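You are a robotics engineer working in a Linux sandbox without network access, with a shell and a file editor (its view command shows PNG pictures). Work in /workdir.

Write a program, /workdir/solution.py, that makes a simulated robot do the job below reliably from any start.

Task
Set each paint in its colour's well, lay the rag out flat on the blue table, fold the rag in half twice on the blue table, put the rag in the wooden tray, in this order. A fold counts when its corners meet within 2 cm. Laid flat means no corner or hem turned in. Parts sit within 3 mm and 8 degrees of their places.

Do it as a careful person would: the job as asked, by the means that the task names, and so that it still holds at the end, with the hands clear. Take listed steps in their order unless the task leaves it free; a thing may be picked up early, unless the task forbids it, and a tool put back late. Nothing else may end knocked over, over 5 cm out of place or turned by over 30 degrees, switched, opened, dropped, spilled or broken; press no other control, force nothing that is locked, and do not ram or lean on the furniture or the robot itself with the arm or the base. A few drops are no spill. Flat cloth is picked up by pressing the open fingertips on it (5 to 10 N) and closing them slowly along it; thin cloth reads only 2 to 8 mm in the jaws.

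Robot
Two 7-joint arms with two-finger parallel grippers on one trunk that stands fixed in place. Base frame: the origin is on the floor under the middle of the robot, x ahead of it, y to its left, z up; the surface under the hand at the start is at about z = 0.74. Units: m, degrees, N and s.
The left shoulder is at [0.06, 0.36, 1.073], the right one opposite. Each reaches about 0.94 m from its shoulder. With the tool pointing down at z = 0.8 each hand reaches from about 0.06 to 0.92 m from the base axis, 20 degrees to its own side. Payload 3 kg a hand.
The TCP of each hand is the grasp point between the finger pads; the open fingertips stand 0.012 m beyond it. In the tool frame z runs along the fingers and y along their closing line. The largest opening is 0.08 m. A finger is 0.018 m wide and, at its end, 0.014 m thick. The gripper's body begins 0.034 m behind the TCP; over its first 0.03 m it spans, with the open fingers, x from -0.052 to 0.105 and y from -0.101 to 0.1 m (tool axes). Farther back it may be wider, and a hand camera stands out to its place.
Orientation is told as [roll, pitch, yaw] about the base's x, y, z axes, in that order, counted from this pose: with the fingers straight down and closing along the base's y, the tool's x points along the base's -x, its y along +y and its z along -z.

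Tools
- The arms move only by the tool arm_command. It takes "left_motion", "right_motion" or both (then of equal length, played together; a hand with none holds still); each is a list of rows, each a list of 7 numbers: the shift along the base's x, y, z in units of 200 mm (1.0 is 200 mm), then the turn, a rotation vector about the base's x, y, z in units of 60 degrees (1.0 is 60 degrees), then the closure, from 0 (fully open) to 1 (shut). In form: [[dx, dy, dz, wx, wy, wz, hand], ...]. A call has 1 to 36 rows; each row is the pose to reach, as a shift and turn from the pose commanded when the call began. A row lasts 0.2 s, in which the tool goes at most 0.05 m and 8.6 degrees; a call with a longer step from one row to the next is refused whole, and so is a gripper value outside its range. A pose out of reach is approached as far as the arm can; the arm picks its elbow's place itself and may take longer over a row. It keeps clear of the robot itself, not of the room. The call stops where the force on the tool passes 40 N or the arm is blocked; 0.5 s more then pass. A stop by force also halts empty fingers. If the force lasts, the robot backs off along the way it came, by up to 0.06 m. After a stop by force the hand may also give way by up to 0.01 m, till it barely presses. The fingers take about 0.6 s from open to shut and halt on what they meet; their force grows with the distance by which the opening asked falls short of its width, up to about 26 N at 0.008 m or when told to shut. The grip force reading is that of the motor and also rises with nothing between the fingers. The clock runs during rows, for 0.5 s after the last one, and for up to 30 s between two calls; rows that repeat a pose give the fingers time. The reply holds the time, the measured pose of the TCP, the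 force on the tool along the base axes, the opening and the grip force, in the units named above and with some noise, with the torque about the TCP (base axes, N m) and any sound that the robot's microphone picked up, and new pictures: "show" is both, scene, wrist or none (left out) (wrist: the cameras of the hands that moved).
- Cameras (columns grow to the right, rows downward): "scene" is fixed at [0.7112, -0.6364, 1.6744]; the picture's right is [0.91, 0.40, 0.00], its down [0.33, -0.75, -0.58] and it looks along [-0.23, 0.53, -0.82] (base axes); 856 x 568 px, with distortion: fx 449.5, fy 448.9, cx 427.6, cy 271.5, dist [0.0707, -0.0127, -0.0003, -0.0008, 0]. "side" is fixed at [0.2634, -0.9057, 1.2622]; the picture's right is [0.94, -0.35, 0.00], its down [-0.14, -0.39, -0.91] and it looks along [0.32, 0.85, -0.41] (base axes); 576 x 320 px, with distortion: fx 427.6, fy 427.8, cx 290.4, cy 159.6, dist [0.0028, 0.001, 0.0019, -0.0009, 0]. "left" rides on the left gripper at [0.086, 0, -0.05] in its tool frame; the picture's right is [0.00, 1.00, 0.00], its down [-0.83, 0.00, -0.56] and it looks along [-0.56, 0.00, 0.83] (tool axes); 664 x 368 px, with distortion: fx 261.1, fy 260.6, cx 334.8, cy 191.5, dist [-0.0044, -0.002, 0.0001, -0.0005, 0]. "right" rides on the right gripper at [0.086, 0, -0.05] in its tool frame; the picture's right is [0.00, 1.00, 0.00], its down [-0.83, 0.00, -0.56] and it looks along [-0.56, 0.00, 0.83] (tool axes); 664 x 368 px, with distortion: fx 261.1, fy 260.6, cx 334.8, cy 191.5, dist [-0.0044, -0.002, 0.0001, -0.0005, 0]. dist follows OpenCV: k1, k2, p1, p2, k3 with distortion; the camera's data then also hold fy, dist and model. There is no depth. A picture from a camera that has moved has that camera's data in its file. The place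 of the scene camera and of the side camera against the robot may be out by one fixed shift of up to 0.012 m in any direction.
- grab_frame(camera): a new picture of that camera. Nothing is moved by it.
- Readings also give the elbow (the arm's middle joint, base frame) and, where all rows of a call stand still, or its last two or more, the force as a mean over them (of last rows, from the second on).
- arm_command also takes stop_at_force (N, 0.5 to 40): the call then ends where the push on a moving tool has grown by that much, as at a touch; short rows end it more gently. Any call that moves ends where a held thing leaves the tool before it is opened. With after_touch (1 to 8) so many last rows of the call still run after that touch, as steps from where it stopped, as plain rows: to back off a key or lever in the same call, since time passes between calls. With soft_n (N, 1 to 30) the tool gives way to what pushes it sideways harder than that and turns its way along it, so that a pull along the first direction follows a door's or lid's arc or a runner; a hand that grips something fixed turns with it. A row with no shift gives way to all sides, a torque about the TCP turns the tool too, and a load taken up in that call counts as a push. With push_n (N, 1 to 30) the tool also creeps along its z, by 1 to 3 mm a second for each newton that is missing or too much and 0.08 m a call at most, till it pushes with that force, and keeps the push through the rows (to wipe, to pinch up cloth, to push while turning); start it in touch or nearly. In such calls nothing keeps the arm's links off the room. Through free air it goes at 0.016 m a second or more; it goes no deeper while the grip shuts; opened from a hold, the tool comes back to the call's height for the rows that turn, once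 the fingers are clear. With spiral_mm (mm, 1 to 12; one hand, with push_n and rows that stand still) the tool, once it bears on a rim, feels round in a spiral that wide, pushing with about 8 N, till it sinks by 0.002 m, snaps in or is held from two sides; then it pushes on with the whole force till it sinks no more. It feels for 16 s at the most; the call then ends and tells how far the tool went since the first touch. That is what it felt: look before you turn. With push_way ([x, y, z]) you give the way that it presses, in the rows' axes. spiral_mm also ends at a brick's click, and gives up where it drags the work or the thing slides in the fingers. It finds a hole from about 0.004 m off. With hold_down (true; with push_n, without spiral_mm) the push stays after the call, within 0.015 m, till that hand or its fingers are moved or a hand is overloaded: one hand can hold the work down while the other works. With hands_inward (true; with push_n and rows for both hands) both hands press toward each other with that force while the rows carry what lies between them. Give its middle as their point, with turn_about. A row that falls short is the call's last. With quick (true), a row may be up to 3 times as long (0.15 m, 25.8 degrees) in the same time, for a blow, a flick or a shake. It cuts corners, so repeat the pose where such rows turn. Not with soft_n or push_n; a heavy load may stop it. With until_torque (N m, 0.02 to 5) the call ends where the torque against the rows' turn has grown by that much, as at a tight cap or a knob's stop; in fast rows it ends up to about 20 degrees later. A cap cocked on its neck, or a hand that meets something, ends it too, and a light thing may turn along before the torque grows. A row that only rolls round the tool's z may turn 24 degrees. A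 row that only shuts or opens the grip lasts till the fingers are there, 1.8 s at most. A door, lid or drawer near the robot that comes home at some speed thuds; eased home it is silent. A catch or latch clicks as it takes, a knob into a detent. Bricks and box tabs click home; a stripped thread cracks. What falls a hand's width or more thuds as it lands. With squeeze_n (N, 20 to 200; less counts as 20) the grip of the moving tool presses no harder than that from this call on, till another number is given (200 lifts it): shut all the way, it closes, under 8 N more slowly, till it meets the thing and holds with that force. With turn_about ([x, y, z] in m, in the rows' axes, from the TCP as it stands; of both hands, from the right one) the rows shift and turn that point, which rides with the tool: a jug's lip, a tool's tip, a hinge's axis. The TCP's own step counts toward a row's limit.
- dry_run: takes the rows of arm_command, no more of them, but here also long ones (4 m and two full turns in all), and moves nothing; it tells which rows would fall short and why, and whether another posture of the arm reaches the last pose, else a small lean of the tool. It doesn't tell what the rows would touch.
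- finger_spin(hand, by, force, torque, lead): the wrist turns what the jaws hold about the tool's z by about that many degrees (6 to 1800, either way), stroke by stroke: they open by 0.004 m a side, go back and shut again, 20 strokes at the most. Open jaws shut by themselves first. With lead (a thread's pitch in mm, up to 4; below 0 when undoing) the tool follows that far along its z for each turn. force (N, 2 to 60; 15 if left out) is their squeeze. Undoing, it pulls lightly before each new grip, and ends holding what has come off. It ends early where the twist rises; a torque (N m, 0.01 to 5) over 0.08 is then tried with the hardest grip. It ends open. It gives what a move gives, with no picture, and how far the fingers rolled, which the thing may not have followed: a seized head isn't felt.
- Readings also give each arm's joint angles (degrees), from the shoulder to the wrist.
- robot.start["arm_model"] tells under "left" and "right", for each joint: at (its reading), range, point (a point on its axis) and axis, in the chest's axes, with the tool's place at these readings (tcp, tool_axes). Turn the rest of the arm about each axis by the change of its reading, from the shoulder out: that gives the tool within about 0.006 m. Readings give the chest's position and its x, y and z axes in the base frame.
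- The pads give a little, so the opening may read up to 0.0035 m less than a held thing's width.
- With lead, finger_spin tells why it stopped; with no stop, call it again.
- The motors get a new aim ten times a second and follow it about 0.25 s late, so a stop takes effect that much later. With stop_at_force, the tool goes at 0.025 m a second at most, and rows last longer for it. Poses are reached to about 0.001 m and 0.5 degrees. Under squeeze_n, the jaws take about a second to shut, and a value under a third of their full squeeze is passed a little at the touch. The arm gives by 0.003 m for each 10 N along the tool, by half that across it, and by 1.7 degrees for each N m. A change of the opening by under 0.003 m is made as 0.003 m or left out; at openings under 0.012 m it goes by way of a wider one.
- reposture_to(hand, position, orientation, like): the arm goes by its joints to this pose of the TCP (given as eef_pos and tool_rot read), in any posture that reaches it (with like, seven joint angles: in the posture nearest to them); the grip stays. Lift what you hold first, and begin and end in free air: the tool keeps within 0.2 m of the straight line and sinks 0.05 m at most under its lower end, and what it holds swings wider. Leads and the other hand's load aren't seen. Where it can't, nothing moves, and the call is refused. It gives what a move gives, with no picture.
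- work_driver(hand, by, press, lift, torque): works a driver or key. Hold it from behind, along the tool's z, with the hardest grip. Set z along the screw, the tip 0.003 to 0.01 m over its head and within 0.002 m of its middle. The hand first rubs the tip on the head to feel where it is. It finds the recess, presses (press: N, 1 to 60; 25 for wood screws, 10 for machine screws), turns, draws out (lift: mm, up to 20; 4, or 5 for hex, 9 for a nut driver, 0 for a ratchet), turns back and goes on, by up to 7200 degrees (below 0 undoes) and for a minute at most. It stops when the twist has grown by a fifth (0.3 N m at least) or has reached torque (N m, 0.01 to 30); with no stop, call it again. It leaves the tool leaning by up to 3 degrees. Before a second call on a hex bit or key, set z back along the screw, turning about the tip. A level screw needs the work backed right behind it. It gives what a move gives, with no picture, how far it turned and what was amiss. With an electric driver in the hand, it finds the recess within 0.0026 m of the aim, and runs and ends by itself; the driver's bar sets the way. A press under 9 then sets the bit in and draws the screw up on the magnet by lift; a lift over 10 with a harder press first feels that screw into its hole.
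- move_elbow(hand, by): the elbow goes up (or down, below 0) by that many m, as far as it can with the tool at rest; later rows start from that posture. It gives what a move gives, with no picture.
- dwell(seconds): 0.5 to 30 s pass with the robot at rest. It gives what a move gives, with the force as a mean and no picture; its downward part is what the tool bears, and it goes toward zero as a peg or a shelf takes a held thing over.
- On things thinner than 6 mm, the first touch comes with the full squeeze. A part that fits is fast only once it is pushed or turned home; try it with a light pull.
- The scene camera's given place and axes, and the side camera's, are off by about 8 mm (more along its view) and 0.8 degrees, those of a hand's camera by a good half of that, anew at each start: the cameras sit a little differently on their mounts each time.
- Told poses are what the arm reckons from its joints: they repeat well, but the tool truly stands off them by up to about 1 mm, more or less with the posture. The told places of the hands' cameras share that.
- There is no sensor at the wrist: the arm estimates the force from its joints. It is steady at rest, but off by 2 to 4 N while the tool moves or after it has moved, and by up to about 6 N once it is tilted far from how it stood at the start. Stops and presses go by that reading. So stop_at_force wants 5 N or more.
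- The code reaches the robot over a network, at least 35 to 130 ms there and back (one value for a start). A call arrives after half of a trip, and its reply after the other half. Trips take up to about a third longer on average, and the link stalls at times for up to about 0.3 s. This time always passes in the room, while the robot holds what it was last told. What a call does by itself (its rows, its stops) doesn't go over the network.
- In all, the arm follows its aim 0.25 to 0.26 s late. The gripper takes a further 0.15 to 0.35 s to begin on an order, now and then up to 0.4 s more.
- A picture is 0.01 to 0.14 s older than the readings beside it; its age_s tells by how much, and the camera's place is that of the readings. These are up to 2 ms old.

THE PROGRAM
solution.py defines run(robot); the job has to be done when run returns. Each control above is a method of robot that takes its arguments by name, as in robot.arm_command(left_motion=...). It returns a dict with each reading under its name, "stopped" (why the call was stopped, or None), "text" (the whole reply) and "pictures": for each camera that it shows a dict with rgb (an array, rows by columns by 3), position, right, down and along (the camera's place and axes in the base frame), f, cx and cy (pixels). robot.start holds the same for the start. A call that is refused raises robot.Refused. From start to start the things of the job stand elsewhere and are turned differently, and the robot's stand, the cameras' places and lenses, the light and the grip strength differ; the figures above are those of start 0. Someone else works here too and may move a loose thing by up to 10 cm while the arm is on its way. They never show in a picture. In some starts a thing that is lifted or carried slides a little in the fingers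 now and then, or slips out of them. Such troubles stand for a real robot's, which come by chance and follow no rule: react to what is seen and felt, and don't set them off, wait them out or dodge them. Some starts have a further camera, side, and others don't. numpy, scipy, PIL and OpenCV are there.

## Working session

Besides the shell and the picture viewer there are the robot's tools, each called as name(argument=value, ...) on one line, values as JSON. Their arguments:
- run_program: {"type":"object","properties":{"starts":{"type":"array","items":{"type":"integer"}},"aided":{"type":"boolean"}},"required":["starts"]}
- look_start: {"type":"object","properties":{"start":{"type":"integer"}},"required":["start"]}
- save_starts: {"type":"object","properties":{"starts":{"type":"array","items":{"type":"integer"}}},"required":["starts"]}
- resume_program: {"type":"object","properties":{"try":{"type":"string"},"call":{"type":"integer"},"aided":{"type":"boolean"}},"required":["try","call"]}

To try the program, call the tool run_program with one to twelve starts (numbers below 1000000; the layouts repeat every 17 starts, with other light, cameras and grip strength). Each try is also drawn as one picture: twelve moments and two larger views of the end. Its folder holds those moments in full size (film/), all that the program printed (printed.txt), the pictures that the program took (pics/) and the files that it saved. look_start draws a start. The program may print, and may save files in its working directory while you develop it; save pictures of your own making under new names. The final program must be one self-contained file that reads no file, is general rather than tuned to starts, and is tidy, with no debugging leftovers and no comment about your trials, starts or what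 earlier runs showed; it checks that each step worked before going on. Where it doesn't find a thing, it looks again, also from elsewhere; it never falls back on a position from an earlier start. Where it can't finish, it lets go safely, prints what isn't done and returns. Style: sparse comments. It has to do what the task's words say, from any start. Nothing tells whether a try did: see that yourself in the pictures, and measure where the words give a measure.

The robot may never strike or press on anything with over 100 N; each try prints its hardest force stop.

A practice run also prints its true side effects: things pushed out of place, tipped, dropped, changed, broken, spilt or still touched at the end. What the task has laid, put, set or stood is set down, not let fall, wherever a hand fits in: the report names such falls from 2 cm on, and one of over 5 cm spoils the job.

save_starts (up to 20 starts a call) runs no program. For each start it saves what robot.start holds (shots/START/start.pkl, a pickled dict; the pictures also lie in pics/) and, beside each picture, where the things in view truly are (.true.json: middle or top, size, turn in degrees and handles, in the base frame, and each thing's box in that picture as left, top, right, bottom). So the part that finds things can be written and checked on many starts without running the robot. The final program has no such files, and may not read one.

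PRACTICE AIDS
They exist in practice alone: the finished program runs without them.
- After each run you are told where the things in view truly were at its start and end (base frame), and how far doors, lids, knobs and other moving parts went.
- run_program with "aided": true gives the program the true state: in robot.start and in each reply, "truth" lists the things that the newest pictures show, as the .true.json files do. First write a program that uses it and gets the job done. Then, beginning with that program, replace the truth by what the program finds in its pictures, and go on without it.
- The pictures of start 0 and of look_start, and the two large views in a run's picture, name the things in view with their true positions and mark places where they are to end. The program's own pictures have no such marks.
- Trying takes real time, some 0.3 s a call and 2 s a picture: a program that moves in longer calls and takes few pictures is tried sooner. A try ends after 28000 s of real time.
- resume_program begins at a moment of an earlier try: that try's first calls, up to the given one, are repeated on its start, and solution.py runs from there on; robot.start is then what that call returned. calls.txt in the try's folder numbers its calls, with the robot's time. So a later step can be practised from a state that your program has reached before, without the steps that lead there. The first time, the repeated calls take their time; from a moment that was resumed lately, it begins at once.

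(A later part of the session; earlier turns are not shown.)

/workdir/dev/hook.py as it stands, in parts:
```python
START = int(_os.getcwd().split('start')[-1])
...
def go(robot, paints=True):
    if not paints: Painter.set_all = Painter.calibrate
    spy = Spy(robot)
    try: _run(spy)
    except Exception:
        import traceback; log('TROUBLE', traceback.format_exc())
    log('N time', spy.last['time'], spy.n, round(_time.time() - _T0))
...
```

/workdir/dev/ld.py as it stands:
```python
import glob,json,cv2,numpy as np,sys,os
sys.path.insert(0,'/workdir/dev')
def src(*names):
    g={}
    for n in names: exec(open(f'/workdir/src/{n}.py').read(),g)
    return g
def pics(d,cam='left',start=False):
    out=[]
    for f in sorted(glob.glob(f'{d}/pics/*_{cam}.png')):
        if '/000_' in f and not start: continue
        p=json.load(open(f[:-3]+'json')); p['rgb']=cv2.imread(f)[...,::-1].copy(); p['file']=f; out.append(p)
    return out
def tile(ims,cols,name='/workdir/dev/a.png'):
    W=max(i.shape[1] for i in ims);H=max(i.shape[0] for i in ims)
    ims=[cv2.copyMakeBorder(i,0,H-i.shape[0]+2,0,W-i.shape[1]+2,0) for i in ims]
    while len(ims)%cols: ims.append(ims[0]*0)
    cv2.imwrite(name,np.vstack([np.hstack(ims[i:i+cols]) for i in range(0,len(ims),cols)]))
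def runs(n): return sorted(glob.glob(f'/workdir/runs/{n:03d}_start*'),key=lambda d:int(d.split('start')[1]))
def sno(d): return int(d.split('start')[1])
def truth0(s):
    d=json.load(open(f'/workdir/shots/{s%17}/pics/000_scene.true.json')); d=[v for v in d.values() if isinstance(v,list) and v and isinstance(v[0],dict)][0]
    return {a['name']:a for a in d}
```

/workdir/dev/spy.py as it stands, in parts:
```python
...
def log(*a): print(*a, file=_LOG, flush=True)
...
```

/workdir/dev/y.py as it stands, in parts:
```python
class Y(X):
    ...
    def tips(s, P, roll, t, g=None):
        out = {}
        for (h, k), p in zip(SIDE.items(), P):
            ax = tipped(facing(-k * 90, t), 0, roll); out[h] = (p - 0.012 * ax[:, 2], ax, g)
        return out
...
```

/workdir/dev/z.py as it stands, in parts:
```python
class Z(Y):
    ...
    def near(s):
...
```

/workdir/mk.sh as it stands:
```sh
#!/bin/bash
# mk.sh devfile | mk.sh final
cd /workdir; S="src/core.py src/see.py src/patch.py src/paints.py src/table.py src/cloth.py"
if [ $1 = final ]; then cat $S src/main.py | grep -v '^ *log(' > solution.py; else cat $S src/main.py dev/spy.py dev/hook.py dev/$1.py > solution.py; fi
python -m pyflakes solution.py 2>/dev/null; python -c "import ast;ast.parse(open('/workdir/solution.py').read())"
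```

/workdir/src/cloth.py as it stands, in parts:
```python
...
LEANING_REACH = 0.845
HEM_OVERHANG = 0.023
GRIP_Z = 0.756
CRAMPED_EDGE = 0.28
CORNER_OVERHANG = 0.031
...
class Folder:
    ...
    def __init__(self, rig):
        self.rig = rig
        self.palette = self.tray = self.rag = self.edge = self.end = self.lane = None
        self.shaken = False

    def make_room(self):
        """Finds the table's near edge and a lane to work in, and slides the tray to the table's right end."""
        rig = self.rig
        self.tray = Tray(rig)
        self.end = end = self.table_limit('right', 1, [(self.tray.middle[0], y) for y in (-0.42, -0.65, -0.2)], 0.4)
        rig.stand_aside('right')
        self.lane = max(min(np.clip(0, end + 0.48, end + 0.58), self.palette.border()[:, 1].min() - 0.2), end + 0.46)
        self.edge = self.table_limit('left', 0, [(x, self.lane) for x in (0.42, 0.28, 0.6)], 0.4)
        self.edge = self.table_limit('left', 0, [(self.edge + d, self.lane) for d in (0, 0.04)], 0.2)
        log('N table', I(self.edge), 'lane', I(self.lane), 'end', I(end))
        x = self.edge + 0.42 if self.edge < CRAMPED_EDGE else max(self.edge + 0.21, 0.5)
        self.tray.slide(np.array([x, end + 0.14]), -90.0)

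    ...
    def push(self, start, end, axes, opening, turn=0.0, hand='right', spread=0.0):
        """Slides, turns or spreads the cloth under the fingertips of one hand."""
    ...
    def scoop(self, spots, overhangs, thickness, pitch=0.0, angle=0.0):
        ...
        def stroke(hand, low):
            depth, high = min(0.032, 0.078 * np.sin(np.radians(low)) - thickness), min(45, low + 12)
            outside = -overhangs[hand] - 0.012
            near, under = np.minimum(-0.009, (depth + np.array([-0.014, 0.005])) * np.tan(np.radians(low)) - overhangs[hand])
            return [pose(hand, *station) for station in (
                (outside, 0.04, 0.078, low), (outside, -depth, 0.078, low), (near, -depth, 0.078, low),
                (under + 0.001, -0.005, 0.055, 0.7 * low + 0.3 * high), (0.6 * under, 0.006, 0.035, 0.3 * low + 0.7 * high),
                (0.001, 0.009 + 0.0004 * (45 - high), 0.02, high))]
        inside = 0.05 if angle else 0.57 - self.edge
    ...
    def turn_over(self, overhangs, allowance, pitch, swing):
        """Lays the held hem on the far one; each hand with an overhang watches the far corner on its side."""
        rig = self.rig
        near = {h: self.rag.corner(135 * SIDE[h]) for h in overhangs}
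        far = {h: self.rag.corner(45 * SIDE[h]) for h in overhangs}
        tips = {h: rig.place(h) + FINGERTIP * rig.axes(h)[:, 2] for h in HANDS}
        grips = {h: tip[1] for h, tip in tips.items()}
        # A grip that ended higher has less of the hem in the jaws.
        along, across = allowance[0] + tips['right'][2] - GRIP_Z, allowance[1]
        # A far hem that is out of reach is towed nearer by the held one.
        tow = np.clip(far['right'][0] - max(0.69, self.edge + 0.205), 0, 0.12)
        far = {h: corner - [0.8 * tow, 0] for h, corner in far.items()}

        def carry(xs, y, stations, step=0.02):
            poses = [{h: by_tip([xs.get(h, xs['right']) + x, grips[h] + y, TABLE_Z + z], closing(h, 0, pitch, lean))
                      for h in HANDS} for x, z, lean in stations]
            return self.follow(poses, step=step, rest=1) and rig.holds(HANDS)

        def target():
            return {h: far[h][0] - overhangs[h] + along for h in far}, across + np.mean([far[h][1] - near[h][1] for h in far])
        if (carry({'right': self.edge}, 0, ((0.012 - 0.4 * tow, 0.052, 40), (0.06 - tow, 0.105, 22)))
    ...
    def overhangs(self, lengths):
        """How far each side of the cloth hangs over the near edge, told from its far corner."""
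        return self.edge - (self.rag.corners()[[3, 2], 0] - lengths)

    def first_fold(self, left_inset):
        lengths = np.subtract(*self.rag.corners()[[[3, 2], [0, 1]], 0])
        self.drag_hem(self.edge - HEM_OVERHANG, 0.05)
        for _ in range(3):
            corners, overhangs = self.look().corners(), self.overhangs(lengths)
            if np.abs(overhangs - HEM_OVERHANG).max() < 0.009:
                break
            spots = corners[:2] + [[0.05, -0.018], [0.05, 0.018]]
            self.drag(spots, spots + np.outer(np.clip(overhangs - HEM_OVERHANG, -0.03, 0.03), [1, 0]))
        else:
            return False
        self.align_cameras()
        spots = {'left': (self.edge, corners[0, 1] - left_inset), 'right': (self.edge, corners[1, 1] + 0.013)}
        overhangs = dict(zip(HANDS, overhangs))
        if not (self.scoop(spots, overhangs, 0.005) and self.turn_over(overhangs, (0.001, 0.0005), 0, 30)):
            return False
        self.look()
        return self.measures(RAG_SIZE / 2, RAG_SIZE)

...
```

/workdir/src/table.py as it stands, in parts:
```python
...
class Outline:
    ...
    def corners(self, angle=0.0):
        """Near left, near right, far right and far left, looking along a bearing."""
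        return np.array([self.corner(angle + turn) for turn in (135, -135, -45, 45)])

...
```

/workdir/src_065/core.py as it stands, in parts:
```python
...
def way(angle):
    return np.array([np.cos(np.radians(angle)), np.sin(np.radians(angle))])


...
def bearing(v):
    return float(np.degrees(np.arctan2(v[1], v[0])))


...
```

View /workdir/dev/a.png

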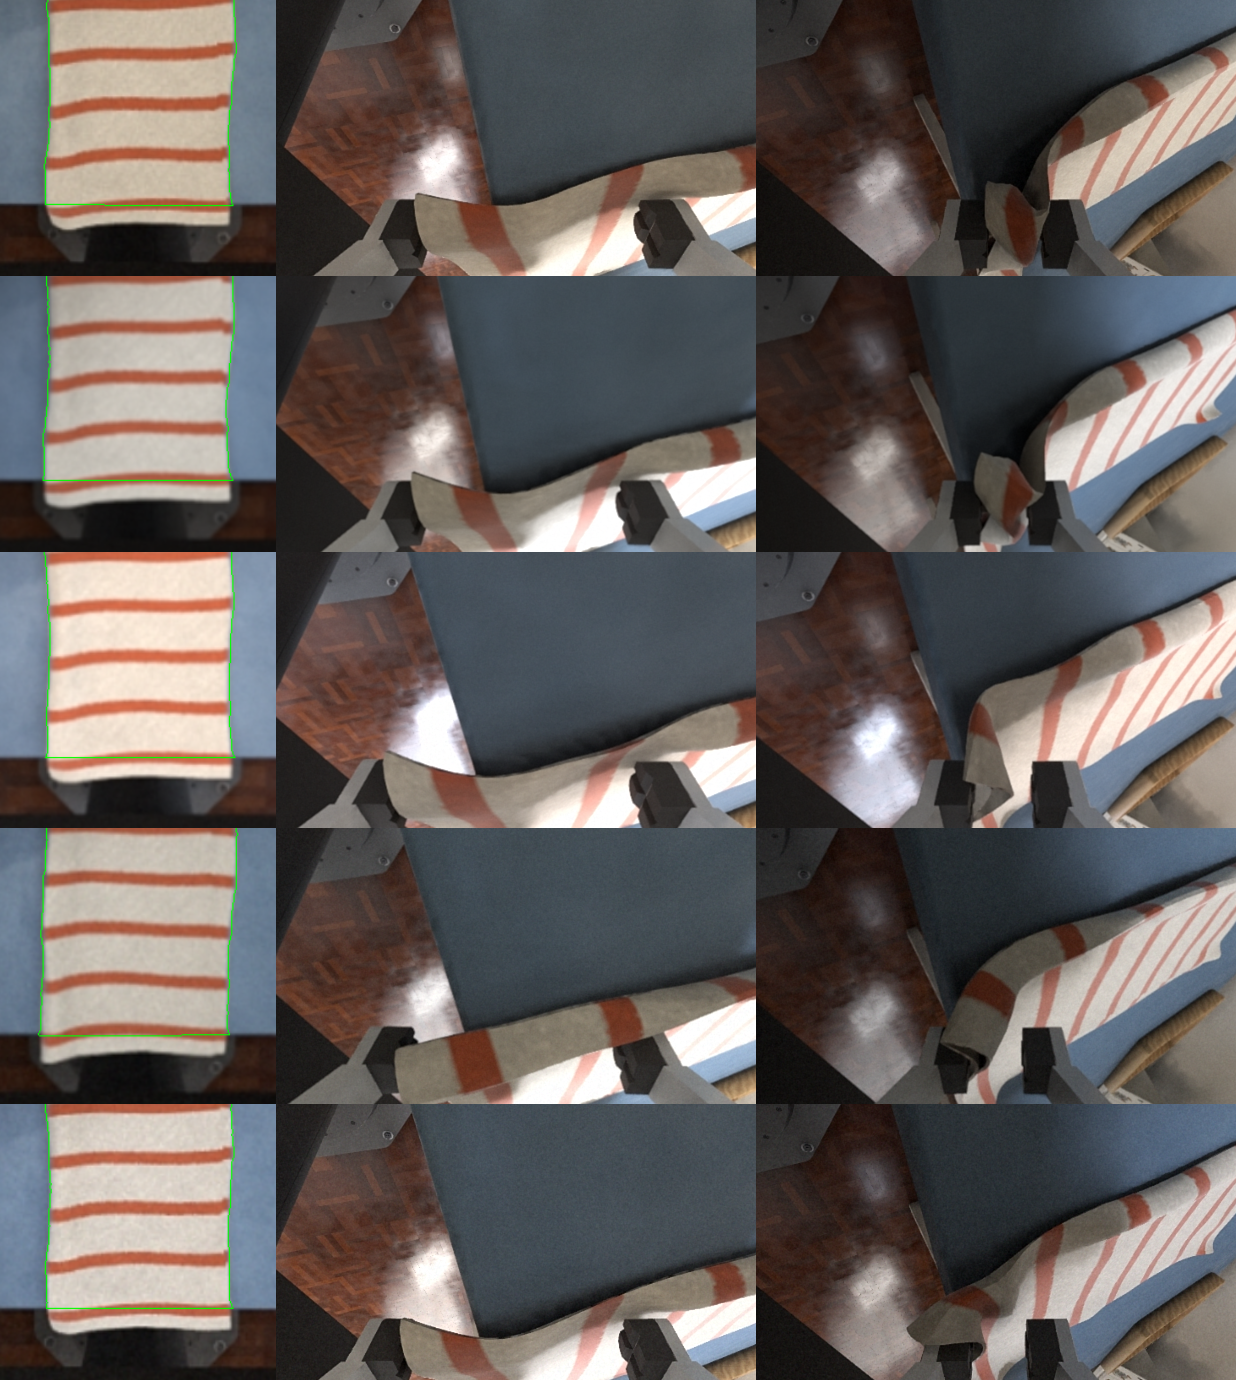

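```bash
cd /workdir && python - <<'E'
p='src/cloth.py'; s=open(p).read()
def rep(a,b,n=1):
    global s
    assert s.count(a)>=1,a
    s=s.replace(a,b)
rep('''HEM_OVERHANG = 0.023
GRIP_Z = 0.756
''','''GRIP_SPOT = np.array([0.008, 0.756])
''')
rep("self.edge = self.end = self.lane = None","self.edge = self.end = self.lane = self.overhang = None")
rep('''        x = self.edge + 0.42 if''','''        # Close to the robot's body the fingers come in steeply, and a drooping hem would buckle on them.
        self.overhang = 0.016 if self.edge < CRAMPED_EDGE else 0.023
        x = self.edge + 0.42 if''')
rep("HEM_OVERHANG","self.overhang")
rep("np.minimum(-0.009, (depth + np.array([-0.014, 0.005])) * np.tan(np.radians(low)) - overhangs[hand])\n",
    "np.minimum(-0.007, (depth + np.array([-0.01, 0.005])) * np.tan(np.radians(low)) - overhangs[hand])\n            last = max(0.001, 0.019 - overhangs[hand])\n")
rep("(under + 0.001, -0.005, 0.055, 0.7 * low + 0.3 * high), (0.6 * under, 0.006, 0.035, 0.3 * low + 0.7 * high),\n                (0.001, 0.009",
    "(under, -0.005, 0.055, 0.7 * low + 0.3 * high), (0.7 * under + 0.3 * last, 0.006, 0.035, 0.3 * low + 0.7 * high),\n                (last, 0.009")
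rep("outside = -overhangs[hand] - 0.012","outside = -overhangs[hand] - 0.012")
rep('''        # A grip that ended higher has less of the hem in the jaws.
        along, across = allowance[0] + tips['right'][2] - GRIP_Z, allowance[1]
''','''        # A grip that ended higher or farther out has less of the hem in the jaws.
        held = {h: overhangs[h] + (tips[h][::2] - [self.edge, 0] - GRIP_SPOT) @ [1, -1] for h in overhangs}
''')
rep("return {h: far[h][0] - overhangs[h] + along for h in far}, across + np.mean([far[h][1] - near[h][1] for h in far])",
    "return {h: far[h][0] - held[h] + allowance[0] for h in far}, allowance[1] + np.mean([far[h][1] - near[h][1] for h in far])")
rep("np.abs(overhangs - self.overhang).max() < 0.009","np.abs(overhangs - self.overhang).max() < 0.35 * self.overhang")
rep('''            self.push(end + 0.06 * way(angle), np.array([self.edge - self.overhang + 0.06''','''            if SQUARE and self.edge < CRAMPED_EDGE:
                angle = bearing(corners[0] - corners[1]) - 90
            elif self.edge < CRAMPED_EDGE:
                self.overhang = 0.018
            self.push(end + 0.06 * way(angle), np.array([self.edge - self.overhang + 0.06''')
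open(p,'w').write(s)
E
cat > dev/r7.py <<'E'

SQUARE = (START // 17) % 2 == 0
def run(robot): log('N square', SQUARE); go(robot, START % 17 != 6)
E
./mk.sh r7; sed -n 1,12p dev/fake.py | cut -c1-160; python dev/fake.py | tail -3
```

```text
"""runs solution.run against a crude fake robot with a painted scene, to catch plain errors"""
import sys, os, json, pickle, numpy as np, runpy, tempfile, cv2
from scipy.spatial.transform import Rotation as R
start=pickle.load(open('/workdir/shots/0/start.pkl','rb')); os.chdir(tempfile.mkdtemp(suffix='_start0')); G=runpy.run_path('/workdir/solution.py'); G=G['run']._
W=dict(rag=((0.56,0.15),(0.3,0.22),0),tray=((0.55,-0.08),-62))
def render(p):
    v=G['View'](dict(p,rgb=np.zeros((368,664,3),np.uint8))); px=np.stack(np.meshgrid(np.arange(664),np.arange(368)),-1); q=v.ground(px,0.741); im=np.zeros((368,
    im[(q[...,0]>0.345)&(q[...,1]>-0.51)]=(90,115,135); t=np.abs((v.ground(px,0.77)-W['tray'][0])@G['frame'](W['tray'][1]).T).max(-1); im[t<0.12]=(190,155,110)
    c,s,a=W['rag']; r=(q-c)@G['frame'](a).T; m=(np.abs(r)<np.array(s)/2).all(-1); im[m]=(190,185,170); im[m&(r[...,1]%0.045<0.009)]=(190,100,68); return im
class Robot:
    class Refused(Exception): pass
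    def __init__(s): s.start=dict(start); s.st=dict(start); s.n=0
N time 0.0 234 8
Done
234 calls
```

run_program(starts=[40,57,74,91,295,312,329,346,363,380,397,414], aided=true)

```text
start 40: the program ran to its end; ended at 420 s after 241 calls; force stops 0; side effects: none; picture: runs/070_start40/film.png
truly, at the start (base frame, m): enamel palette middle [0.499, 0.372, 0.745], turned 59.0 degrees; paint pan middle [0.314, 0.455, 0.751], turned -86.0 degrees; paint pan middle [0.32, 0.362, 0.751], turned -81.0 degrees; paint pan middle [0.307, 0.548, 0.751], turned -91.0 degrees; paint pan middle [0.31, 0.501, 0.751], turned -81.0 degrees; paint pan middle [0.317, 0.409, 0.751], turned -91.0 degrees; rag middle [0.467, 0.144, 0.75], its own corners [[0.325, 0.244, 0.741], [0.329, 0.07, 0.744], [0.614, 0.023, 0.741], [0.604, 0.236, 0.741]], 59% lying open; blue table top [0.595, 0.14, 0.74], turned 90.0 degrees; cloth tray top [0.512, -0.154, 0.745], turned -74.0 degrees; wooden tray middle [0.512, -0.154, 0.755], turned -74.0 degrees; grey paint tray middle [0.314, 0.455, 0.745], turned -86.0 degrees
truly, at the end (base frame, m): enamel palette middle [0.499, 0.372, 0.745], turned 59.0 degrees; paint pan middle [0.314, 0.455, 0.751], turned -86.0 degrees; paint pan middle [0.32, 0.362, 0.751], turned -81.0 degrees; paint pan middle [0.307, 0.548, 0.751], turned -91.0 degrees; paint pan middle [0.31, 0.501, 0.751], turned -81.0 degrees; paint pan middle [0.317, 0.409, 0.751], turned -91.0 degrees; rag middle [0.506, -0.154, 0.758], its own corners [[0.463, -0.255, 0.757], [0.468, -0.249, 0.756], [0.463, -0.241, 0.76], [0.458, -0.252, 0.746]], 25% lying open; blue table top [0.595, 0.14, 0.74], turned 90.0 degrees; cloth tray top [0.512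, -0.156, 0.745], turned -74.0 degrees; grey paint tray middle [0.314, 0.455, 0.745], turned -86.0 degrees; wooden tray middle [0.512, -0.156, 0.755], turned -74.0 degrees
Done

start 57: the program ran to its end; ended at 421 s after 244 calls; force stops 0; side effects: none; picture: runs/070_start57/film.png
truly, at the start (base frame, m): enamel palette middle [0.499, 0.372, 0.745], turned 59.0 degrees; paint pan middle [0.314, 0.455, 0.751], turned -86.0 degrees; paint pan middle [0.321, 0.362, 0.751], turned -81.0 degrees; paint pan middle [0.307, 0.547, 0.751], turned -91.0 degrees; paint pan middle [0.31, 0.501, 0.751], turned -81.0 degrees; paint pan middle [0.317, 0.408, 0.751], turned -91.0 degrees; rag middle [0.467, 0.144, 0.75], its own corners [[0.326, 0.244, 0.741], [0.329, 0.07, 0.744], [0.614, 0.023, 0.741], [0.604, 0.235, 0.741]], 59% lying open; blue table top [0.595, 0.14, 0.74], turned 90.0 degrees; cloth tray top [0.512, -0.154, 0.745], turned -74.0 degrees; wooden tray middle [0.512, -0.154, 0.755], turned -74.0 degrees; grey paint tray middle [0.314, 0.455, 0.745], turned -86.0 degrees
truly, at the end (base frame, m): enamel palette middle [0.499, 0.372, 0.745], turned 59.0 degrees; paint pan middle [0.314, 0.455, 0.751], turned -86.0 degrees; paint pan middle [0.321, 0.362, 0.751], turned -81.0 degrees; paint pan middle [0.307, 0.547, 0.751], turned -91.0 degrees; paint pan middle [0.31, 0.501, 0.751], turned -81.0 degrees; paint pan middle [0.317, 0.408, 0.751], turned -91.0 degrees; rag middle [0.501, -0.161, 0.75], its own corners [[0.454, -0.257, 0.751], [0.456, -0.256, 0.753], [0.453, -0.248, 0.756], [0.444, -0.257, 0.746]], 27% lying open; blue table top [0.595, 0.14, 0.74], turned 90.0 degrees; cloth tray top [0.508, -0.152, 0.745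], turned -74.0 degrees; grey paint tray middle [0.314, 0.455, 0.745], turned -86.0 degrees; wooden tray middle [0.508, -0.152, 0.755], turned -74.0 degrees
Done

start 74: the program ran to its end; ended at 436 s after 243 calls; force stops 0; side effects: none; picture: runs/070_start74/film.png
truly, at the start (base frame, m): enamel palette middle [0.499, 0.372, 0.745], turned 59.0 degrees; paint pan middle [0.314, 0.455, 0.751], turned -86.0 degrees; paint pan middle [0.321, 0.362, 0.751], turned -81.0 degrees; paint pan middle [0.307, 0.547, 0.751], turned -91.0 degrees; paint pan middle [0.31, 0.501, 0.751], turned -81.0 degrees; paint pan middle [0.317, 0.408, 0.751], turned -91.0 degrees; rag middle [0.467, 0.144, 0.75], its own corners [[0.326, 0.244, 0.741], [0.329, 0.07, 0.744], [0.614, 0.023, 0.741], [0.604, 0.235, 0.741]], 59% lying open; blue table top [0.595, 0.14, 0.74], turned 90.0 degrees; cloth tray top [0.512, -0.154, 0.745], turned -74.0 degrees; wooden tray middle [0.512, -0.154, 0.755], turned -74.0 degrees; grey paint tray middle [0.314, 0.455, 0.745], turned -86.0 degrees
truly, at the end (base frame, m): enamel palette middle [0.499, 0.372, 0.745], turned 59.0 degrees; paint pan middle [0.314, 0.455, 0.751], turned -86.0 degrees; paint pan middle [0.321, 0.362, 0.751], turned -81.0 degrees; paint pan middle [0.307, 0.547, 0.751], turned -91.0 degrees; paint pan middle [0.31, 0.501, 0.751], turned -81.0 degrees; paint pan middle [0.317, 0.408, 0.751], turned -91.0 degrees; rag middle [0.51, -0.173, 0.75], its own corners [[0.458, -0.27, 0.75], [0.462, -0.267, 0.751], [0.456, -0.264, 0.758], [0.456, -0.269, 0.746]], 27% lying open; blue table top [0.595, 0.14, 0.74], turned 90.0 degrees; cloth tray top [0.509, -0.158, 0.745], turned -74.0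 degrees; grey paint tray middle [0.314, 0.455, 0.745], turned -86.0 degrees; wooden tray middle [0.509, -0.158, 0.755], turned -74.0 degrees
Done

start 91: the program ran to its end; ended at 436 s after 242 calls; force stops 0; side effects: none; picture: runs/070_start91/film.png
truly, at the start (base frame, m): enamel palette middle [0.499, 0.372, 0.745], turned 59.0 degrees; paint pan middle [0.314, 0.455, 0.751], turned -86.0 degrees; paint pan middle [0.32, 0.362, 0.751], turned -81.0 degrees; paint pan middle [0.307, 0.548, 0.751], turned -91.0 degrees; paint pan middle [0.31, 0.501, 0.751], turned -81.0 degrees; paint pan middle [0.317, 0.409, 0.751], turned -91.0 degrees; rag middle [0.467, 0.144, 0.75], its own corners [[0.325, 0.244, 0.741], [0.329, 0.07, 0.744], [0.614, 0.023, 0.741], [0.604, 0.236, 0.741]], 59% lying open; blue table top [0.595, 0.14, 0.74], turned 90.0 degrees; cloth tray top [0.512, -0.154, 0.745], turned -74.0 degrees; wooden tray middle [0.512, -0.154, 0.755], turned -74.0 degrees; grey paint tray middle [0.314, 0.455, 0.745], turned -86.0 degrees
truly, at the end (base frame, m): enamel palette middle [0.499, 0.372, 0.745], turned 59.0 degrees; paint pan middle [0.314, 0.455, 0.751], turned -86.0 degrees; paint pan middle [0.32, 0.362, 0.751], turned -81.0 degrees; paint pan middle [0.307, 0.548, 0.751], turned -91.0 degrees; paint pan middle [0.31, 0.501, 0.751], turned -81.0 degrees; paint pan middle [0.317, 0.409, 0.751], turned -91.0 degrees; rag middle [0.507, -0.165, 0.751], its own corners [[0.449, -0.26, 0.75], [0.455, -0.255, 0.751], [0.452, -0.252, 0.757], [0.447, -0.259, 0.746]], 27% lying open; blue table top [0.595, 0.14, 0.74], turned 90.0 degrees; cloth tray top [0.508, -0.157, 0.745], turned -74.0 degrees; grey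 paint tray middle [0.314, 0.455, 0.745], turned -86.0 degrees; wooden tray middle [0.508, -0.157, 0.755], turned -74.0 degrees
Done

start 295: the program ran to its end; ended at 435 s after 247 calls; force stops 0; side effects: none; picture: runs/070_start295/film.png
truly, at the start (base frame, m): enamel palette middle [0.499, 0.372, 0.745], turned 59.0 degrees; paint pan middle [0.314, 0.455, 0.751], turned -86.0 degrees; paint pan middle [0.321, 0.362, 0.751], turned -81.0 degrees; paint pan middle [0.307, 0.547, 0.751], turned -91.0 degrees; paint pan middle [0.31, 0.501, 0.751], turned -81.0 degrees; paint pan middle [0.317, 0.408, 0.751], turned -91.0 degrees; rag middle [0.467, 0.144, 0.75], its own corners [[0.326, 0.244, 0.741], [0.329, 0.07, 0.744], [0.614, 0.023, 0.741], [0.604, 0.235, 0.741]], 59% lying open; blue table top [0.595, 0.14, 0.74], turned 90.0 degrees; cloth tray top [0.512, -0.154, 0.745], turned -74.0 degrees; wooden tray middle [0.512, -0.154, 0.755], turned -74.0 degrees; grey paint tray middle [0.314, 0.455, 0.745], turned -86.0 degrees
truly, at the end (base frame, m): enamel palette middle [0.499, 0.372, 0.745], turned 59.0 degrees; paint pan middle [0.314, 0.455, 0.751], turned -86.0 degrees; paint pan middle [0.321, 0.362, 0.751], turned -81.0 degrees; paint pan middle [0.307, 0.547, 0.751], turned -91.0 degrees; paint pan middle [0.31, 0.501, 0.751], turned -81.0 degrees; paint pan middle [0.317, 0.408, 0.751], turned -91.0 degrees; rag middle [0.507, -0.165, 0.75], its own corners [[0.45, -0.261, 0.748], [0.457, -0.263, 0.753], [0.456, -0.251, 0.76], [0.451, -0.257, 0.746]], 27% lying open; blue table top [0.595, 0.14, 0.74], turned 90.0 degrees; cloth tray top [0.508, -0.159, 0.745], turned -73.0 degrees; grey paint tray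 middle [0.314, 0.455, 0.745], turned -86.0 degrees; wooden tray middle [0.508, -0.159, 0.755], turned -73.0 degrees
Done

start 312: the program ran to its end; ended at 668 s after 361 calls; force stops 2, the hardest at 58 N; side effects: none; picture: runs/070_start312/film.png
truly, at the start (base frame, m): enamel palette middle [0.499, 0.372, 0.745], turned 59.0 degrees; paint pan middle [0.314, 0.455, 0.751], turned -86.0 degrees; paint pan middle [0.32, 0.362, 0.751], turned -81.0 degrees; paint pan middle [0.307, 0.548, 0.751], turned -91.0 degrees; paint pan middle [0.31, 0.501, 0.751], turned -81.0 degrees; paint pan middle [0.317, 0.409, 0.751], turned -91.0 degrees; rag middle [0.467, 0.144, 0.75], its own corners [[0.325, 0.244, 0.741], [0.329, 0.07, 0.744], [0.614, 0.023, 0.741], [0.604, 0.236, 0.741]], 59% lying open; blue table top [0.595, 0.14, 0.74], turned 90.0 degrees; cloth tray top [0.512, -0.154, 0.745], turned -74.0 degrees; wooden tray middle [0.512, -0.154, 0.755], turned -74.0 degrees; grey paint tray middle [0.314, 0.455, 0.745], turned -86.0 degrees
truly, at the end (base frame, m): enamel palette middle [0.499, 0.372, 0.745], turned 59.0 degrees; paint pan middle [0.314, 0.455, 0.751], turned -86.0 degrees; paint pan middle [0.32, 0.362, 0.751], turned -81.0 degrees; paint pan middle [0.307, 0.548, 0.751], turned -91.0 degrees; paint pan middle [0.31, 0.501, 0.751], turned -81.0 degrees; paint pan middle [0.317, 0.409, 0.751], turned -91.0 degrees; rag middle [0.547, 0.135, 0.747], its own corners [[0.693, 0.136, 0.741], [0.449, 0.088, 0.741], [0.395, 0.13, 0.744], [0.605, 0.225, 0.75]], 46% lying open; blue table top [0.595, 0.14, 0.74], turned 90.0 degrees; cloth tray top [0.515, -0.153, 0.745], turned -74.0 degrees; grey paint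 tray middle [0.314, 0.455, 0.745], turned -86.0 degrees; wooden tray middle [0.515, -0.153, 0.755], turned -74.0 degrees
Stopped: the fingertips met something above the table
Not done: lay the rag flat, fold the rag twice, put the rag in the wooden tray

start 329: the program ran to its end; ended at 552 s after 312 calls; force stops 1, the hardest at 40 N; side effects: none; picture: runs/070_start329/film.png
truly, at the start (base frame, m): enamel palette middle [0.499, 0.372, 0.745], turned 59.0 degrees; paint pan middle [0.314, 0.455, 0.751], turned -86.0 degrees; paint pan middle [0.32, 0.362, 0.751], turned -81.0 degrees; paint pan middle [0.307, 0.548, 0.751], turned -91.0 degrees; paint pan middle [0.31, 0.501, 0.751], turned -81.0 degrees; paint pan middle [0.317, 0.409, 0.751], turned -91.0 degrees; rag middle [0.467, 0.144, 0.75], its own corners [[0.325, 0.244, 0.741], [0.329, 0.07, 0.744], [0.614, 0.023, 0.741], [0.604, 0.236, 0.741]], 59% lying open; blue table top [0.595, 0.14, 0.74], turned 90.0 degrees; cloth tray top [0.512, -0.154, 0.745], turned -74.0 degrees; wooden tray middle [0.512, -0.154, 0.755], turned -74.0 degrees; grey paint tray middle [0.314, 0.455, 0.745], turned -86.0 degrees
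truly, at the end (base frame, m): enamel palette middle [0.499, 0.372, 0.745], turned 59.0 degrees; paint pan middle [0.314, 0.455, 0.751], turned -86.0 degrees; paint pan middle [0.32, 0.362, 0.751], turned -81.0 degrees; paint pan middle [0.307, 0.548, 0.751], turned -91.0 degrees; paint pan middle [0.31, 0.501, 0.751], turned -81.0 degrees; paint pan middle [0.317, 0.409, 0.751], turned -91.0 degrees; rag middle [0.515, -0.154, 0.75], its own corners [[0.457, -0.251, 0.753], [0.461, -0.252, 0.755], [0.455, -0.234, 0.758], [0.48, -0.233, 0.746]], 27% lying open; blue table top [0.595, 0.14, 0.74], turned 90.0 degrees; cloth tray top [0.515, -0.151, 0.745], turned -74.0 degrees; grey paint tray middle [0.314, 0.455, 0.745], turned -86.0 degrees; wooden tray middle [0.515, -0.151, 0.755], turned -74.0 degrees
Done

start 346: the program ran to its end; ended at 438 s after 240 calls; force stops 0; side effects: none; picture: runs/070_start346/film.png
truly, at the start (base frame, m): enamel palette middle [0.499, 0.372, 0.745], turned 59.0 degrees; paint pan middle [0.314, 0.455, 0.751], turned -86.0 degrees; paint pan middle [0.32, 0.362, 0.751], turned -81.0 degrees; paint pan middle [0.307, 0.548, 0.751], turned -91.0 degrees; paint pan middle [0.31, 0.501, 0.751], turned -81.0 degrees; paint pan middle [0.317, 0.409, 0.751], turned -91.0 degrees; rag middle [0.467, 0.144, 0.75], its own corners [[0.325, 0.244, 0.741], [0.329, 0.07, 0.744], [0.614, 0.023, 0.741], [0.604, 0.236, 0.741]], 59% lying open; blue table top [0.595, 0.14, 0.74], turned 90.0 degrees; cloth tray top [0.512, -0.154, 0.745], turned -74.0 degrees; wooden tray middle [0.512, -0.154, 0.755], turned -74.0 degrees; grey paint tray middle [0.314, 0.455, 0.745], turned -86.0 degrees
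truly, at the end (base frame, m): enamel palette middle [0.499, 0.372, 0.745], turned 59.0 degrees; paint pan middle [0.314, 0.455, 0.751], turned -86.0 degrees; paint pan middle [0.32, 0.362, 0.751], turned -81.0 degrees; paint pan middle [0.307, 0.548, 0.751], turned -91.0 degrees; paint pan middle [0.31, 0.501, 0.751], turned -81.0 degrees; paint pan middle [0.317, 0.409, 0.751], turned -91.0 degrees; rag middle [0.508, -0.174, 0.75], its own corners [[0.458, -0.269, 0.75], [0.466, -0.267, 0.751], [0.454, -0.262, 0.756], [0.45, -0.274, 0.746]], 28% lying open; blue table top [0.595, 0.14, 0.74], turned 90.0 degrees; cloth tray top [0.508, -0.163, 0.745], turned -74.0 degrees; grey paint tray middle [0.314, 0.455, 0.745], turned -86.0 degrees; wooden tray middle [0.508, -0.163, 0.755], turned -74.0 degrees
Done

start 363: the program ran to its end; ended at 425 s after 241 calls; force stops 0; side effects: none; picture: runs/070_start363/film.png
truly, at the start (base frame, m): enamel palette middle [0.499, 0.372, 0.745], turned 59.0 degrees; paint pan middle [0.314, 0.455, 0.751], turned -86.0 degrees; paint pan middle [0.32, 0.362, 0.751], turned -81.0 degrees; paint pan middle [0.307, 0.548, 0.751], turned -91.0 degrees; paint pan middle [0.31, 0.501, 0.751], turned -81.0 degrees; paint pan middle [0.317, 0.409, 0.751], turned -91.0 degrees; rag middle [0.467, 0.144, 0.75], its own corners [[0.325, 0.244, 0.741], [0.329, 0.07, 0.744], [0.614, 0.023, 0.741], [0.604, 0.236, 0.741]], 59% lying open; blue table top [0.595, 0.14, 0.74], turned 90.0 degrees; cloth tray top [0.512, -0.154, 0.745], turned -74.0 degrees; wooden tray middle [0.512, -0.154, 0.755], turned -74.0 degrees; grey paint tray middle [0.314, 0.455, 0.745], turned -86.0 degrees
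truly, at the end (base frame, m): enamel palette middle [0.499, 0.372, 0.745], turned 59.0 degrees; paint pan middle [0.314, 0.455, 0.751], turned -86.0 degrees; paint pan middle [0.32, 0.362, 0.751], turned -81.0 degrees; paint pan middle [0.307, 0.548, 0.751], turned -91.0 degrees; paint pan middle [0.31, 0.501, 0.751], turned -81.0 degrees; paint pan middle [0.317, 0.409, 0.751], turned -91.0 degrees; rag middle [0.509, -0.16, 0.753], its own corners [[0.463, -0.26, 0.754], [0.466, -0.251, 0.753], [0.462, -0.249, 0.759], [0.456, -0.259, 0.746]], 27% lying open; blue table top [0.595, 0.14, 0.74], turned 90.0 degrees; cloth tray top [0.511, -0.148, 0.745], turned -74.0 degrees; grey paint tray middle [0.314, 0.455, 0.745], turned -86.0 degrees; wooden tray middle [0.511, -0.148, 0.755], turned -74.0 degrees
Done

start 380: the program ran to its end; ended at 421 s after 241 calls; force stops 1, the hardest at 40 N; side effects: none; picture: runs/070_start380/film.png
truly, at the start (base frame, m): enamel palette middle [0.499, 0.372, 0.745], turned 59.0 degrees; paint pan middle [0.314, 0.455, 0.751], turned -86.0 degrees; paint pan middle [0.32, 0.362, 0.751], turned -81.0 degrees; paint pan middle [0.307, 0.548, 0.751], turned -91.0 degrees; paint pan middle [0.31, 0.501, 0.751], turned -81.0 degrees; paint pan middle [0.317, 0.409, 0.751], turned -91.0 degrees; rag middle [0.467, 0.144, 0.75], its own corners [[0.325, 0.244, 0.741], [0.329, 0.07, 0.744], [0.614, 0.023, 0.741], [0.604, 0.236, 0.741]], 59% lying open; blue table top [0.595, 0.14, 0.74], turned 90.0 degrees; cloth tray top [0.512, -0.154, 0.745], turned -74.0 degrees; wooden tray middle [0.512, -0.154, 0.755], turned -74.0 degrees
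truly, at the end (base frame, m): enamel palette middle [0.499, 0.372, 0.745], turned 59.0 degrees; paint pan middle [0.314, 0.455, 0.751], turned -86.0 degrees; paint pan middle [0.32, 0.362, 0.751], turned -81.0 degrees; paint pan middle [0.307, 0.548, 0.751], turned -91.0 degrees; paint pan middle [0.31, 0.501, 0.751], turned -81.0 degrees; paint pan middle [0.317, 0.409, 0.751], turned -91.0 degrees; rag middle [0.503, -0.163, 0.75], its own corners [[0.455, -0.261, 0.749], [0.448, -0.254, 0.751], [0.447, -0.252, 0.757], [0.448, -0.259, 0.746]], 27% lying open; blue table top [0.595, 0.14, 0.74], turned 90.0 degrees; cloth tray top [0.507, -0.156, 0.745], turned -74.0 degrees; grey paint tray middle [0.314, 0.455, 0.745], turned -86.0 degrees; wooden tray middle [0.507, -0.156, 0.755], turned -74.0 degrees
Done

start 397: the program ran to its end; ended at 715 s after 359 calls; force stops 0; side effects: none; picture: runs/070_start397/film.png
truly, at the start (base frame, m): enamel palette middle [0.499, 0.372, 0.745], turned 59.0 degrees; paint pan middle [0.314, 0.455, 0.751], turned -86.0 degrees; paint pan middle [0.321, 0.362, 0.751], turned -81.0 degrees; paint pan middle [0.307, 0.547, 0.751], turned -91.0 degrees; paint pan middle [0.31, 0.501, 0.751], turned -81.0 degrees; paint pan middle [0.317, 0.408, 0.751], turned -91.0 degrees; rag middle [0.467, 0.144, 0.75], its own corners [[0.326, 0.244, 0.741], [0.329, 0.07, 0.744], [0.614, 0.023, 0.741], [0.604, 0.235, 0.741]], 59% lying open; blue table top [0.595, 0.14, 0.74], turned 90.0 degrees; cloth tray top [0.512, -0.154, 0.745], turned -74.0 degrees; wooden tray middle [0.512, -0.154, 0.755], turned -74.0 degrees; grey paint tray middle [0.314, 0.455, 0.745], turned -86.0 degrees
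truly, at the end (base frame, m): enamel palette middle [0.499, 0.372, 0.745], turned 59.0 degrees; paint pan middle [0.314, 0.455, 0.751], turned -86.0 degrees; paint pan middle [0.321, 0.362, 0.751], turned -81.0 degrees; paint pan middle [0.307, 0.547, 0.751], turned -91.0 degrees; paint pan middle [0.31, 0.501, 0.751], turned -81.0 degrees; paint pan middle [0.317, 0.408, 0.751], turned -91.0 degrees; rag middle [0.482, 0.02, 0.752], its own corners [[0.382, -0.061, 0.741], [0.459, -0.034, 0.743], [0.42, -0.022, 0.75], [0.638, 0.031, 0.761]], 27% lying open; blue table top [0.595, 0.14, 0.74], turned 90.0 degrees; cloth tray top [0.513, -0.15, 0.745], turned -74.0 degrees; grey paint tray middle [0.314, 0.455, 0.745], turned -86.0 degrees; wooden tray middle [0.513, -0.15, 0.755], turned -74.0 degrees
Stopped: the fingertips met something above the table
Not done: lay the rag flat, fold the rag twice, put the rag in the wooden tray

start 414: the program ran to its end; ended at 408 s after 239 calls; force stops 0; side effects: none; picture: runs/070_start414/film.png
truly, at the start (base frame, m): enamel palette middle [0.499, 0.372, 0.745], turned 59.0 degrees; paint pan middle [0.314, 0.455, 0.751], turned -86.0 degrees; paint pan middle [0.321, 0.362, 0.751], turned -81.0 degrees; paint pan middle [0.307, 0.547, 0.751], turned -91.0 degrees; paint pan middle [0.31, 0.501, 0.751], turned -81.0 degrees; paint pan middle [0.317, 0.408, 0.751], turned -91.0 degrees; rag middle [0.467, 0.144, 0.75], its own corners [[0.326, 0.244, 0.741], [0.329, 0.07, 0.744], [0.614, 0.023, 0.741], [0.604, 0.235, 0.741]], 59% lying open; blue table top [0.595, 0.14, 0.74], turned 90.0 degrees; cloth tray top [0.512, -0.154, 0.745], turned -74.0 degrees; wooden tray middle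 [0.512, -0.154, 0.755], turned -74.0 degrees; grey paint tray middle [0.314, 0.455, 0.745], turned -86.0 degrees
truly, at the end (base frame, m): enamel palette middle [0.499, 0.372, 0.745], turned 59.0 degrees; paint pan middle [0.314, 0.455, 0.751], turned -86.0 degrees; paint pan middle [0.321, 0.362, 0.751], turned -81.0 degrees; paint pan middle [0.307, 0.547, 0.751], turned -91.0 degrees; paint pan middle [0.31, 0.501, 0.751], turned -81.0 degrees; paint pan middle [0.317, 0.408, 0.751], turned -91.0 degrees; rag middle [0.51, -0.158, 0.75], its own corners [[0.46, -0.257, 0.755], [0.463, -0.254, 0.755], [0.461, -0.244, 0.759], [0.458, -0.254, 0.746]], 27% lying open; blue table top [0.595, 0.14, 0.74], turned 90.0 degrees; cloth tray top [0.514, -0.152, 0.745], turned -73.0 degrees; grey paint tray middle [0.314, 0.455, 0.745], turned -86.0 degrees; wooden tray middle [0.514, -0.152, 0.755], turned -73.0 degrees
Done
```

```bash
cd /workdir/dev; python f3.py 1 70 | cut -c1-230; python f3.py 2 70 | cut -c1-230; python res.py 70; grep -h -c 'square True' ../runs/070*/log.txt | tr '\n' ' '; ls -d ../runs/070* | sed 's/.*start//' | tr '\n' ' '
```

```text
70  40 low 18 oh 15 true  15, 14 gap 1.8 1.8 tip  12, 20 held x  -8,-16 z  13,  6 | far seen-true   0 shift   0,  0   2,  0 | land-tip  24, 18 d   0, -3 dy   1,  2
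70  57 low 18 oh 15 true  15, 13 gap 1.9 1.9 tip  13, 20 held x  -6,-10 z  11,  2 | far seen-true  -3 shift   0,  0   2,  0 | land-tip  26, 21 d  -1, -8 dy   0, -2
70  74 low 18 oh 17 true  15, 14 gap 1.8 2.0 tip  10, 21 held x  -7,-13 z  12,  5 | far seen-true  -6 shift   0,  0   2,  1 | land-tip  23, 28 d  -6, -1 dy   2,  0
70  91 low 18 oh 15 true  13, 13 gap 1.9 1.9 tip  13, 20 held x  -8,-14 z  13,  6 | far seen-true  -3 shift   0,  0   1,  1 | land-tip  25, 25 d  -2, -1 dy   1,  1
70 295 low 18 oh 16 true  15, 15 gap 1.8 1.8 tip  12, 21 held x  -7,-12 z  13,  9 | far seen-true  -2 shift   0,  1   0,  1 | land-tip  27, 27 d   1,  3 dy  -4,  1
70 312 low 18 oh 15 true  15, 15 gap 2.0 1.8 tip  12, 20 held x  -3,-14 z   5,  4 | far seen-true  -3 shift   0,  0   2,  0 | land-tip  18, 17 d  -9, -6 dy  -1, -4
70 329 low 19 oh 12 true  15, 15 gap 1.9 1.9 tip  16, 19 held x  -9,-21 z  17,  9 | far seen-true  -2 shift   0,  0  -2, -5 | land-tip  31, 38 d   3, 24 dy  -7,  9
70 346 low 19 oh 14 true  12, 13 gap 1.8 1.8 tip  14, 20 held x  -3,-13 z   6,  1 | far seen-true  -3 shift   0,  0   2, -1 | land-tip  18, 12 d  -9, -8 dy  -1, -4
70 363 low 18 oh 16 true  14, 14 gap 1.8 1.8 tip  12, 21 held x  -8,-15 z  12,  3 | far seen-true  -4 shift   0,  0   2,  0 | land-tip  26, 20 d  -1, -6 dy   1,  3
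70 380 low 18 oh 15 true  14, 13 gap 1.8 2.0 tip  13, 20 held x  -8,-14 z  14,  6 | far seen-true  -2 shift   0,  0   2,  0 | land-tip  28, 20 d   3, -5 dy   4,  5
70 397 low 18 oh 16 true  15, 15 gap 1.9 1.9 tip  12, 20 held x  -3, -6 z   5,  0 | far seen-true   0 shift   0,  0   0,  0 | land-tip  18, 16 d  -7, -9 dy  -1,  0
70 414 low 18 oh 13 true  15, 14 gap 2.0 2.0 tip  15, 20 held x  -9,-18 z  17,  6 | far seen-true  -1 shift   0,  0   0, -2 | land-tip  29, 21 d   4, -2 dy  -1,  0
70  40 low 18 oh 14 true  16, 16 gap 2.6 2.6 tip  14, 20 held x  -8, -4 z  15,  6 | far seen-true   1 shift   0,  0  -2,  1 | land-tip  30, 19 d   5, -6 dy   8,  5
70  57 low 17 oh 7 true  12, 11 gap 2.5 2.5 tip  22, 21 held x  -8, -3 z  15,  5 | far seen-true  -2 shift   0,  0  -2,  0 | land-tip  28, 18 d   2, -8 dy   8,  5
70  74 low 18 oh 16 true  15, 16 gap 2.4 2.6 tip  12, 21 held x  -7, -7 z  13, 12 | far seen-true  -5 shift   0,  0   8,  8 | land-tip  30, 26 d   1, -3 dy   5,  0
70  91 low 17 oh 12 true  12, 13 gap 2.6 2.7 tip  16, 20 held x  -8, -8 z  14, 12 | far seen-true  -2 shift   0,  0  -1,  0 | land-tip  28, 26 d   1, -1 dy   6,  3
70 295 low 17 oh 11 true  12,  8 gap 2.8 2.8 tip  17, 21 held x  -8, -5 z  17,  9 | far seen-true   2 shift   0,  0  -3, -2 | land-tip  33, 23 d  11,  1 dy   5,  5
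70 329 low 18 oh 14 true  16,  8 gap 2.7 2.7 tip  14, 21 held x -11, -6 z  19,  8 | far seen-true  10 shift   0,  0  -1,  1 | land-tip  34, 19 d  19,  4 dy -22,-22
70 346 low 18 oh 13 true  15, 15 gap 2.4 2.0 tip  15, 20 held x  -8, -5 z  14,  7 | far seen-true  -1 shift   0,  0   6,  7 | land-tip  29, 20 d   2, -7 dy  15,  3
70 363 low 18 oh 13 true  12, 13 gap 2.6 2.6 tip  15, 21 held x  -8, -7 z  14, 11 | far seen-true  -2 shift   0,  0  -1,  0 | land-tip  29, 25 d   2, -2 dy   3,  1
70 380 low 18 oh 14 true  13, 17 gap 2.6 2.7 tip  13, 19 held x  -7, -7 z  14, 12 | far seen-true  -3 shift   0,  0   0,  1 | land-tip  27, 25 d  -1, -3 dy   0,  1
70 397 low 17 oh 9 true  14, 12 gap 1.5 1.9 tip  18, 21 held x  -7,  2 z  13, -2 | far seen-true   2 shift   0,  0   0,  1 | land-tip  19,-157 d  -5,-181 dy  13, 96
70 414 low 18 oh 15 true  17, 16 gap 2.4 2.8 tip  12, 20 held x  -8, -6 z  16, 10 | far seen-true   1 shift   0,  1   4,  8 | land-tip  28, 20 d   4, -4 dy   3,  4
40 e245 s18 F1 -3,2,14 0,1,2 s18 | F2 5,3,13 5,8,12 -6,5,15 =16 s42 | T 0,5,11 -7,7,10 -11,-1,15 =18 t420/734
57 e245 s18 F1 -8,-2,13 -1,0,2 s17 | F2 0,7,8 2,8,10 -8,5,11 =14 s42 | T -4,9,5 -5,11,6 -12,3,10 =16 t421/740
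74 e245 s18 F1 -1,0,6 -6,2,4 s18 | F2 0,0,4 1,5,4 -3,0,11 =11 s42 | T 0,1,4 -4,3,5 -4,-3,12 =13 t436/779
91 e244 s18 F1 -1,1,6 -2,1,3 s17 | F2 2,1,4 1,6,5 -1,3,11 =11 s42 | T 0,2,4 -7,5,5 -7,2,11 =13 t435/774
295 e245 s18 F1 3,1,9 1,-4,1 s17 | F2 3,-1,3 11,5,9 1,5,15 =15 s42 | T 3,0,2 2,8,7 -7,1,14 =16 t435/758
312 e245 s18 F1 -6,-4,12 -9,-1,5 s17 MISS:second_fold1 s18 {TEXT right row 8 (row 8: joint 5, 6 at its end (1 is at the shoulder); short by 0.015 m an} s18 {TEXT right row 8 (row 8: joint 5, 6 at its end (1 is at the shoulder); short by 0.013 m an} | F2 -7,4,12 -322,32,0 -317,24,-5 =323 NO {STOP row 15 (right hand): the held thing left the tool; the commanded pose is now the meas} {STOP row 3 (left hand): the arm was blocked (arm near the other arm); the commanded pose i} {TEXT left row 2 (row 2: the arm would meet the other arm; short by 0.011 m and 0.0 degrees} {TEXT right row 2 (row 2: the arm would meet the other arm; short by 0.011 m and 0.0 degree} {TEXT left row 3 (row 3: the arm would meet the other arm; short by 0.015 m and 0.0 degrees} {TEXT right row 1 (row 1: the arm would meet the other arm; short by 0.015 m and 0.0 degree} {TEXT right row 1 (row 1: the arm would meet the other arm; short by 0.015 m and 0.0 degree} !! TROUBLE the fingertips met something above the table {TEXT right row 2 (row 2: the arm would meet the other arm; short by 0.015 m and 0.0 degree} t668/1112
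329 e245 {STOP row 2 (left hand): 40 N } s19 F1 24,9,4 3,-7,1 s18 | F2 11,-23,6 19,-22,9 4,-22,13 =30 s42 | T 26,-10,7 26,-6,9 13,-20,12 =29 t551/919
346 e245 s19 F1 -8,-4,12 -9,-1,5 s18 | F2 -3,9,9 2,15,8 -7,3,11 =17 s42 | T -9,4,4 -13,10,5 -12,-2,11 =17 t437/759
363 e245 s18 F1 -6,3,11 -1,1,3 s18 | F2 3,6,7 2,3,8 -2,1,14 =14 s42 | T -2,5,8 -10,4,7 -12,0,13 =17 t425/776
380 e245 {STOP row 1 (right hand): 40 N } s18 F1 -5,5,5 3,4,2 s18 | F2 6,6,2 -1,0,5 -3,1,10 =13 s42 | T 0,6,3 -2,-2,5 -4,-3,11 =13 t420/759
397 e245 s18 F1 -9,0,4 -7,-1,5 s17 | F2 0,9,4 -5,13,8 -181,96,13 =205 {STOP row 3 (left hand): the held thing left the tool; the commanded pose is now the measur} {STOP row 18 (right hand): the held thing left the tool; the commanded pose is now the meas} {STOP row 22 (left hand): the held thing left the tool; the commanded pose is now the measu} {STOP row 21 (left hand): the held thing left the tool; the commanded pose is now the measu} {STOP row 20 (left hand): the held thing left the tool; the commanded pose is now the measu} {TEXT right row 10 (row 10: the arm would meet the other arm; short by 0.01 m and 1.0 degre} {STOP row 1 (left hand): the arm was blocked (hand on the other arm); the commanded pose is} {TEXT left row 1 (row 1: the arm would meet the other arm; short by 0.019 m and 2.0 degrees} {TEXT right row 1 (row 1: the arm would meet the other arm; short by 0.023 m and 1.0 degree} {TEXT left row 2 (row 2: the arm would meet the other arm; short by 0.022 m and 1.0 degrees} {TEXT left row 1 (row 1: the arm would meet the other arm; short by 0.02 m and 1.0 degrees)} {TEXT left row 1 (row 1: the arm would meet the other arm; short by 0.023 m and 1.0 degrees} !! TROUBLE the fingertips met something above the table t714/1278
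414 e245 s18 F1 -2,0,13 4,-1,1 s18 | F2 3,1,9 4,3,11 -4,4,13 =14 s42 | T 2,2,9 -1,4,10 -9,-1,13 =16 t407/733
1 1 1 2 1 2 0 2 2 1 2 1 295 312 329 346 363 380 397 40 414 57 74 91 
```

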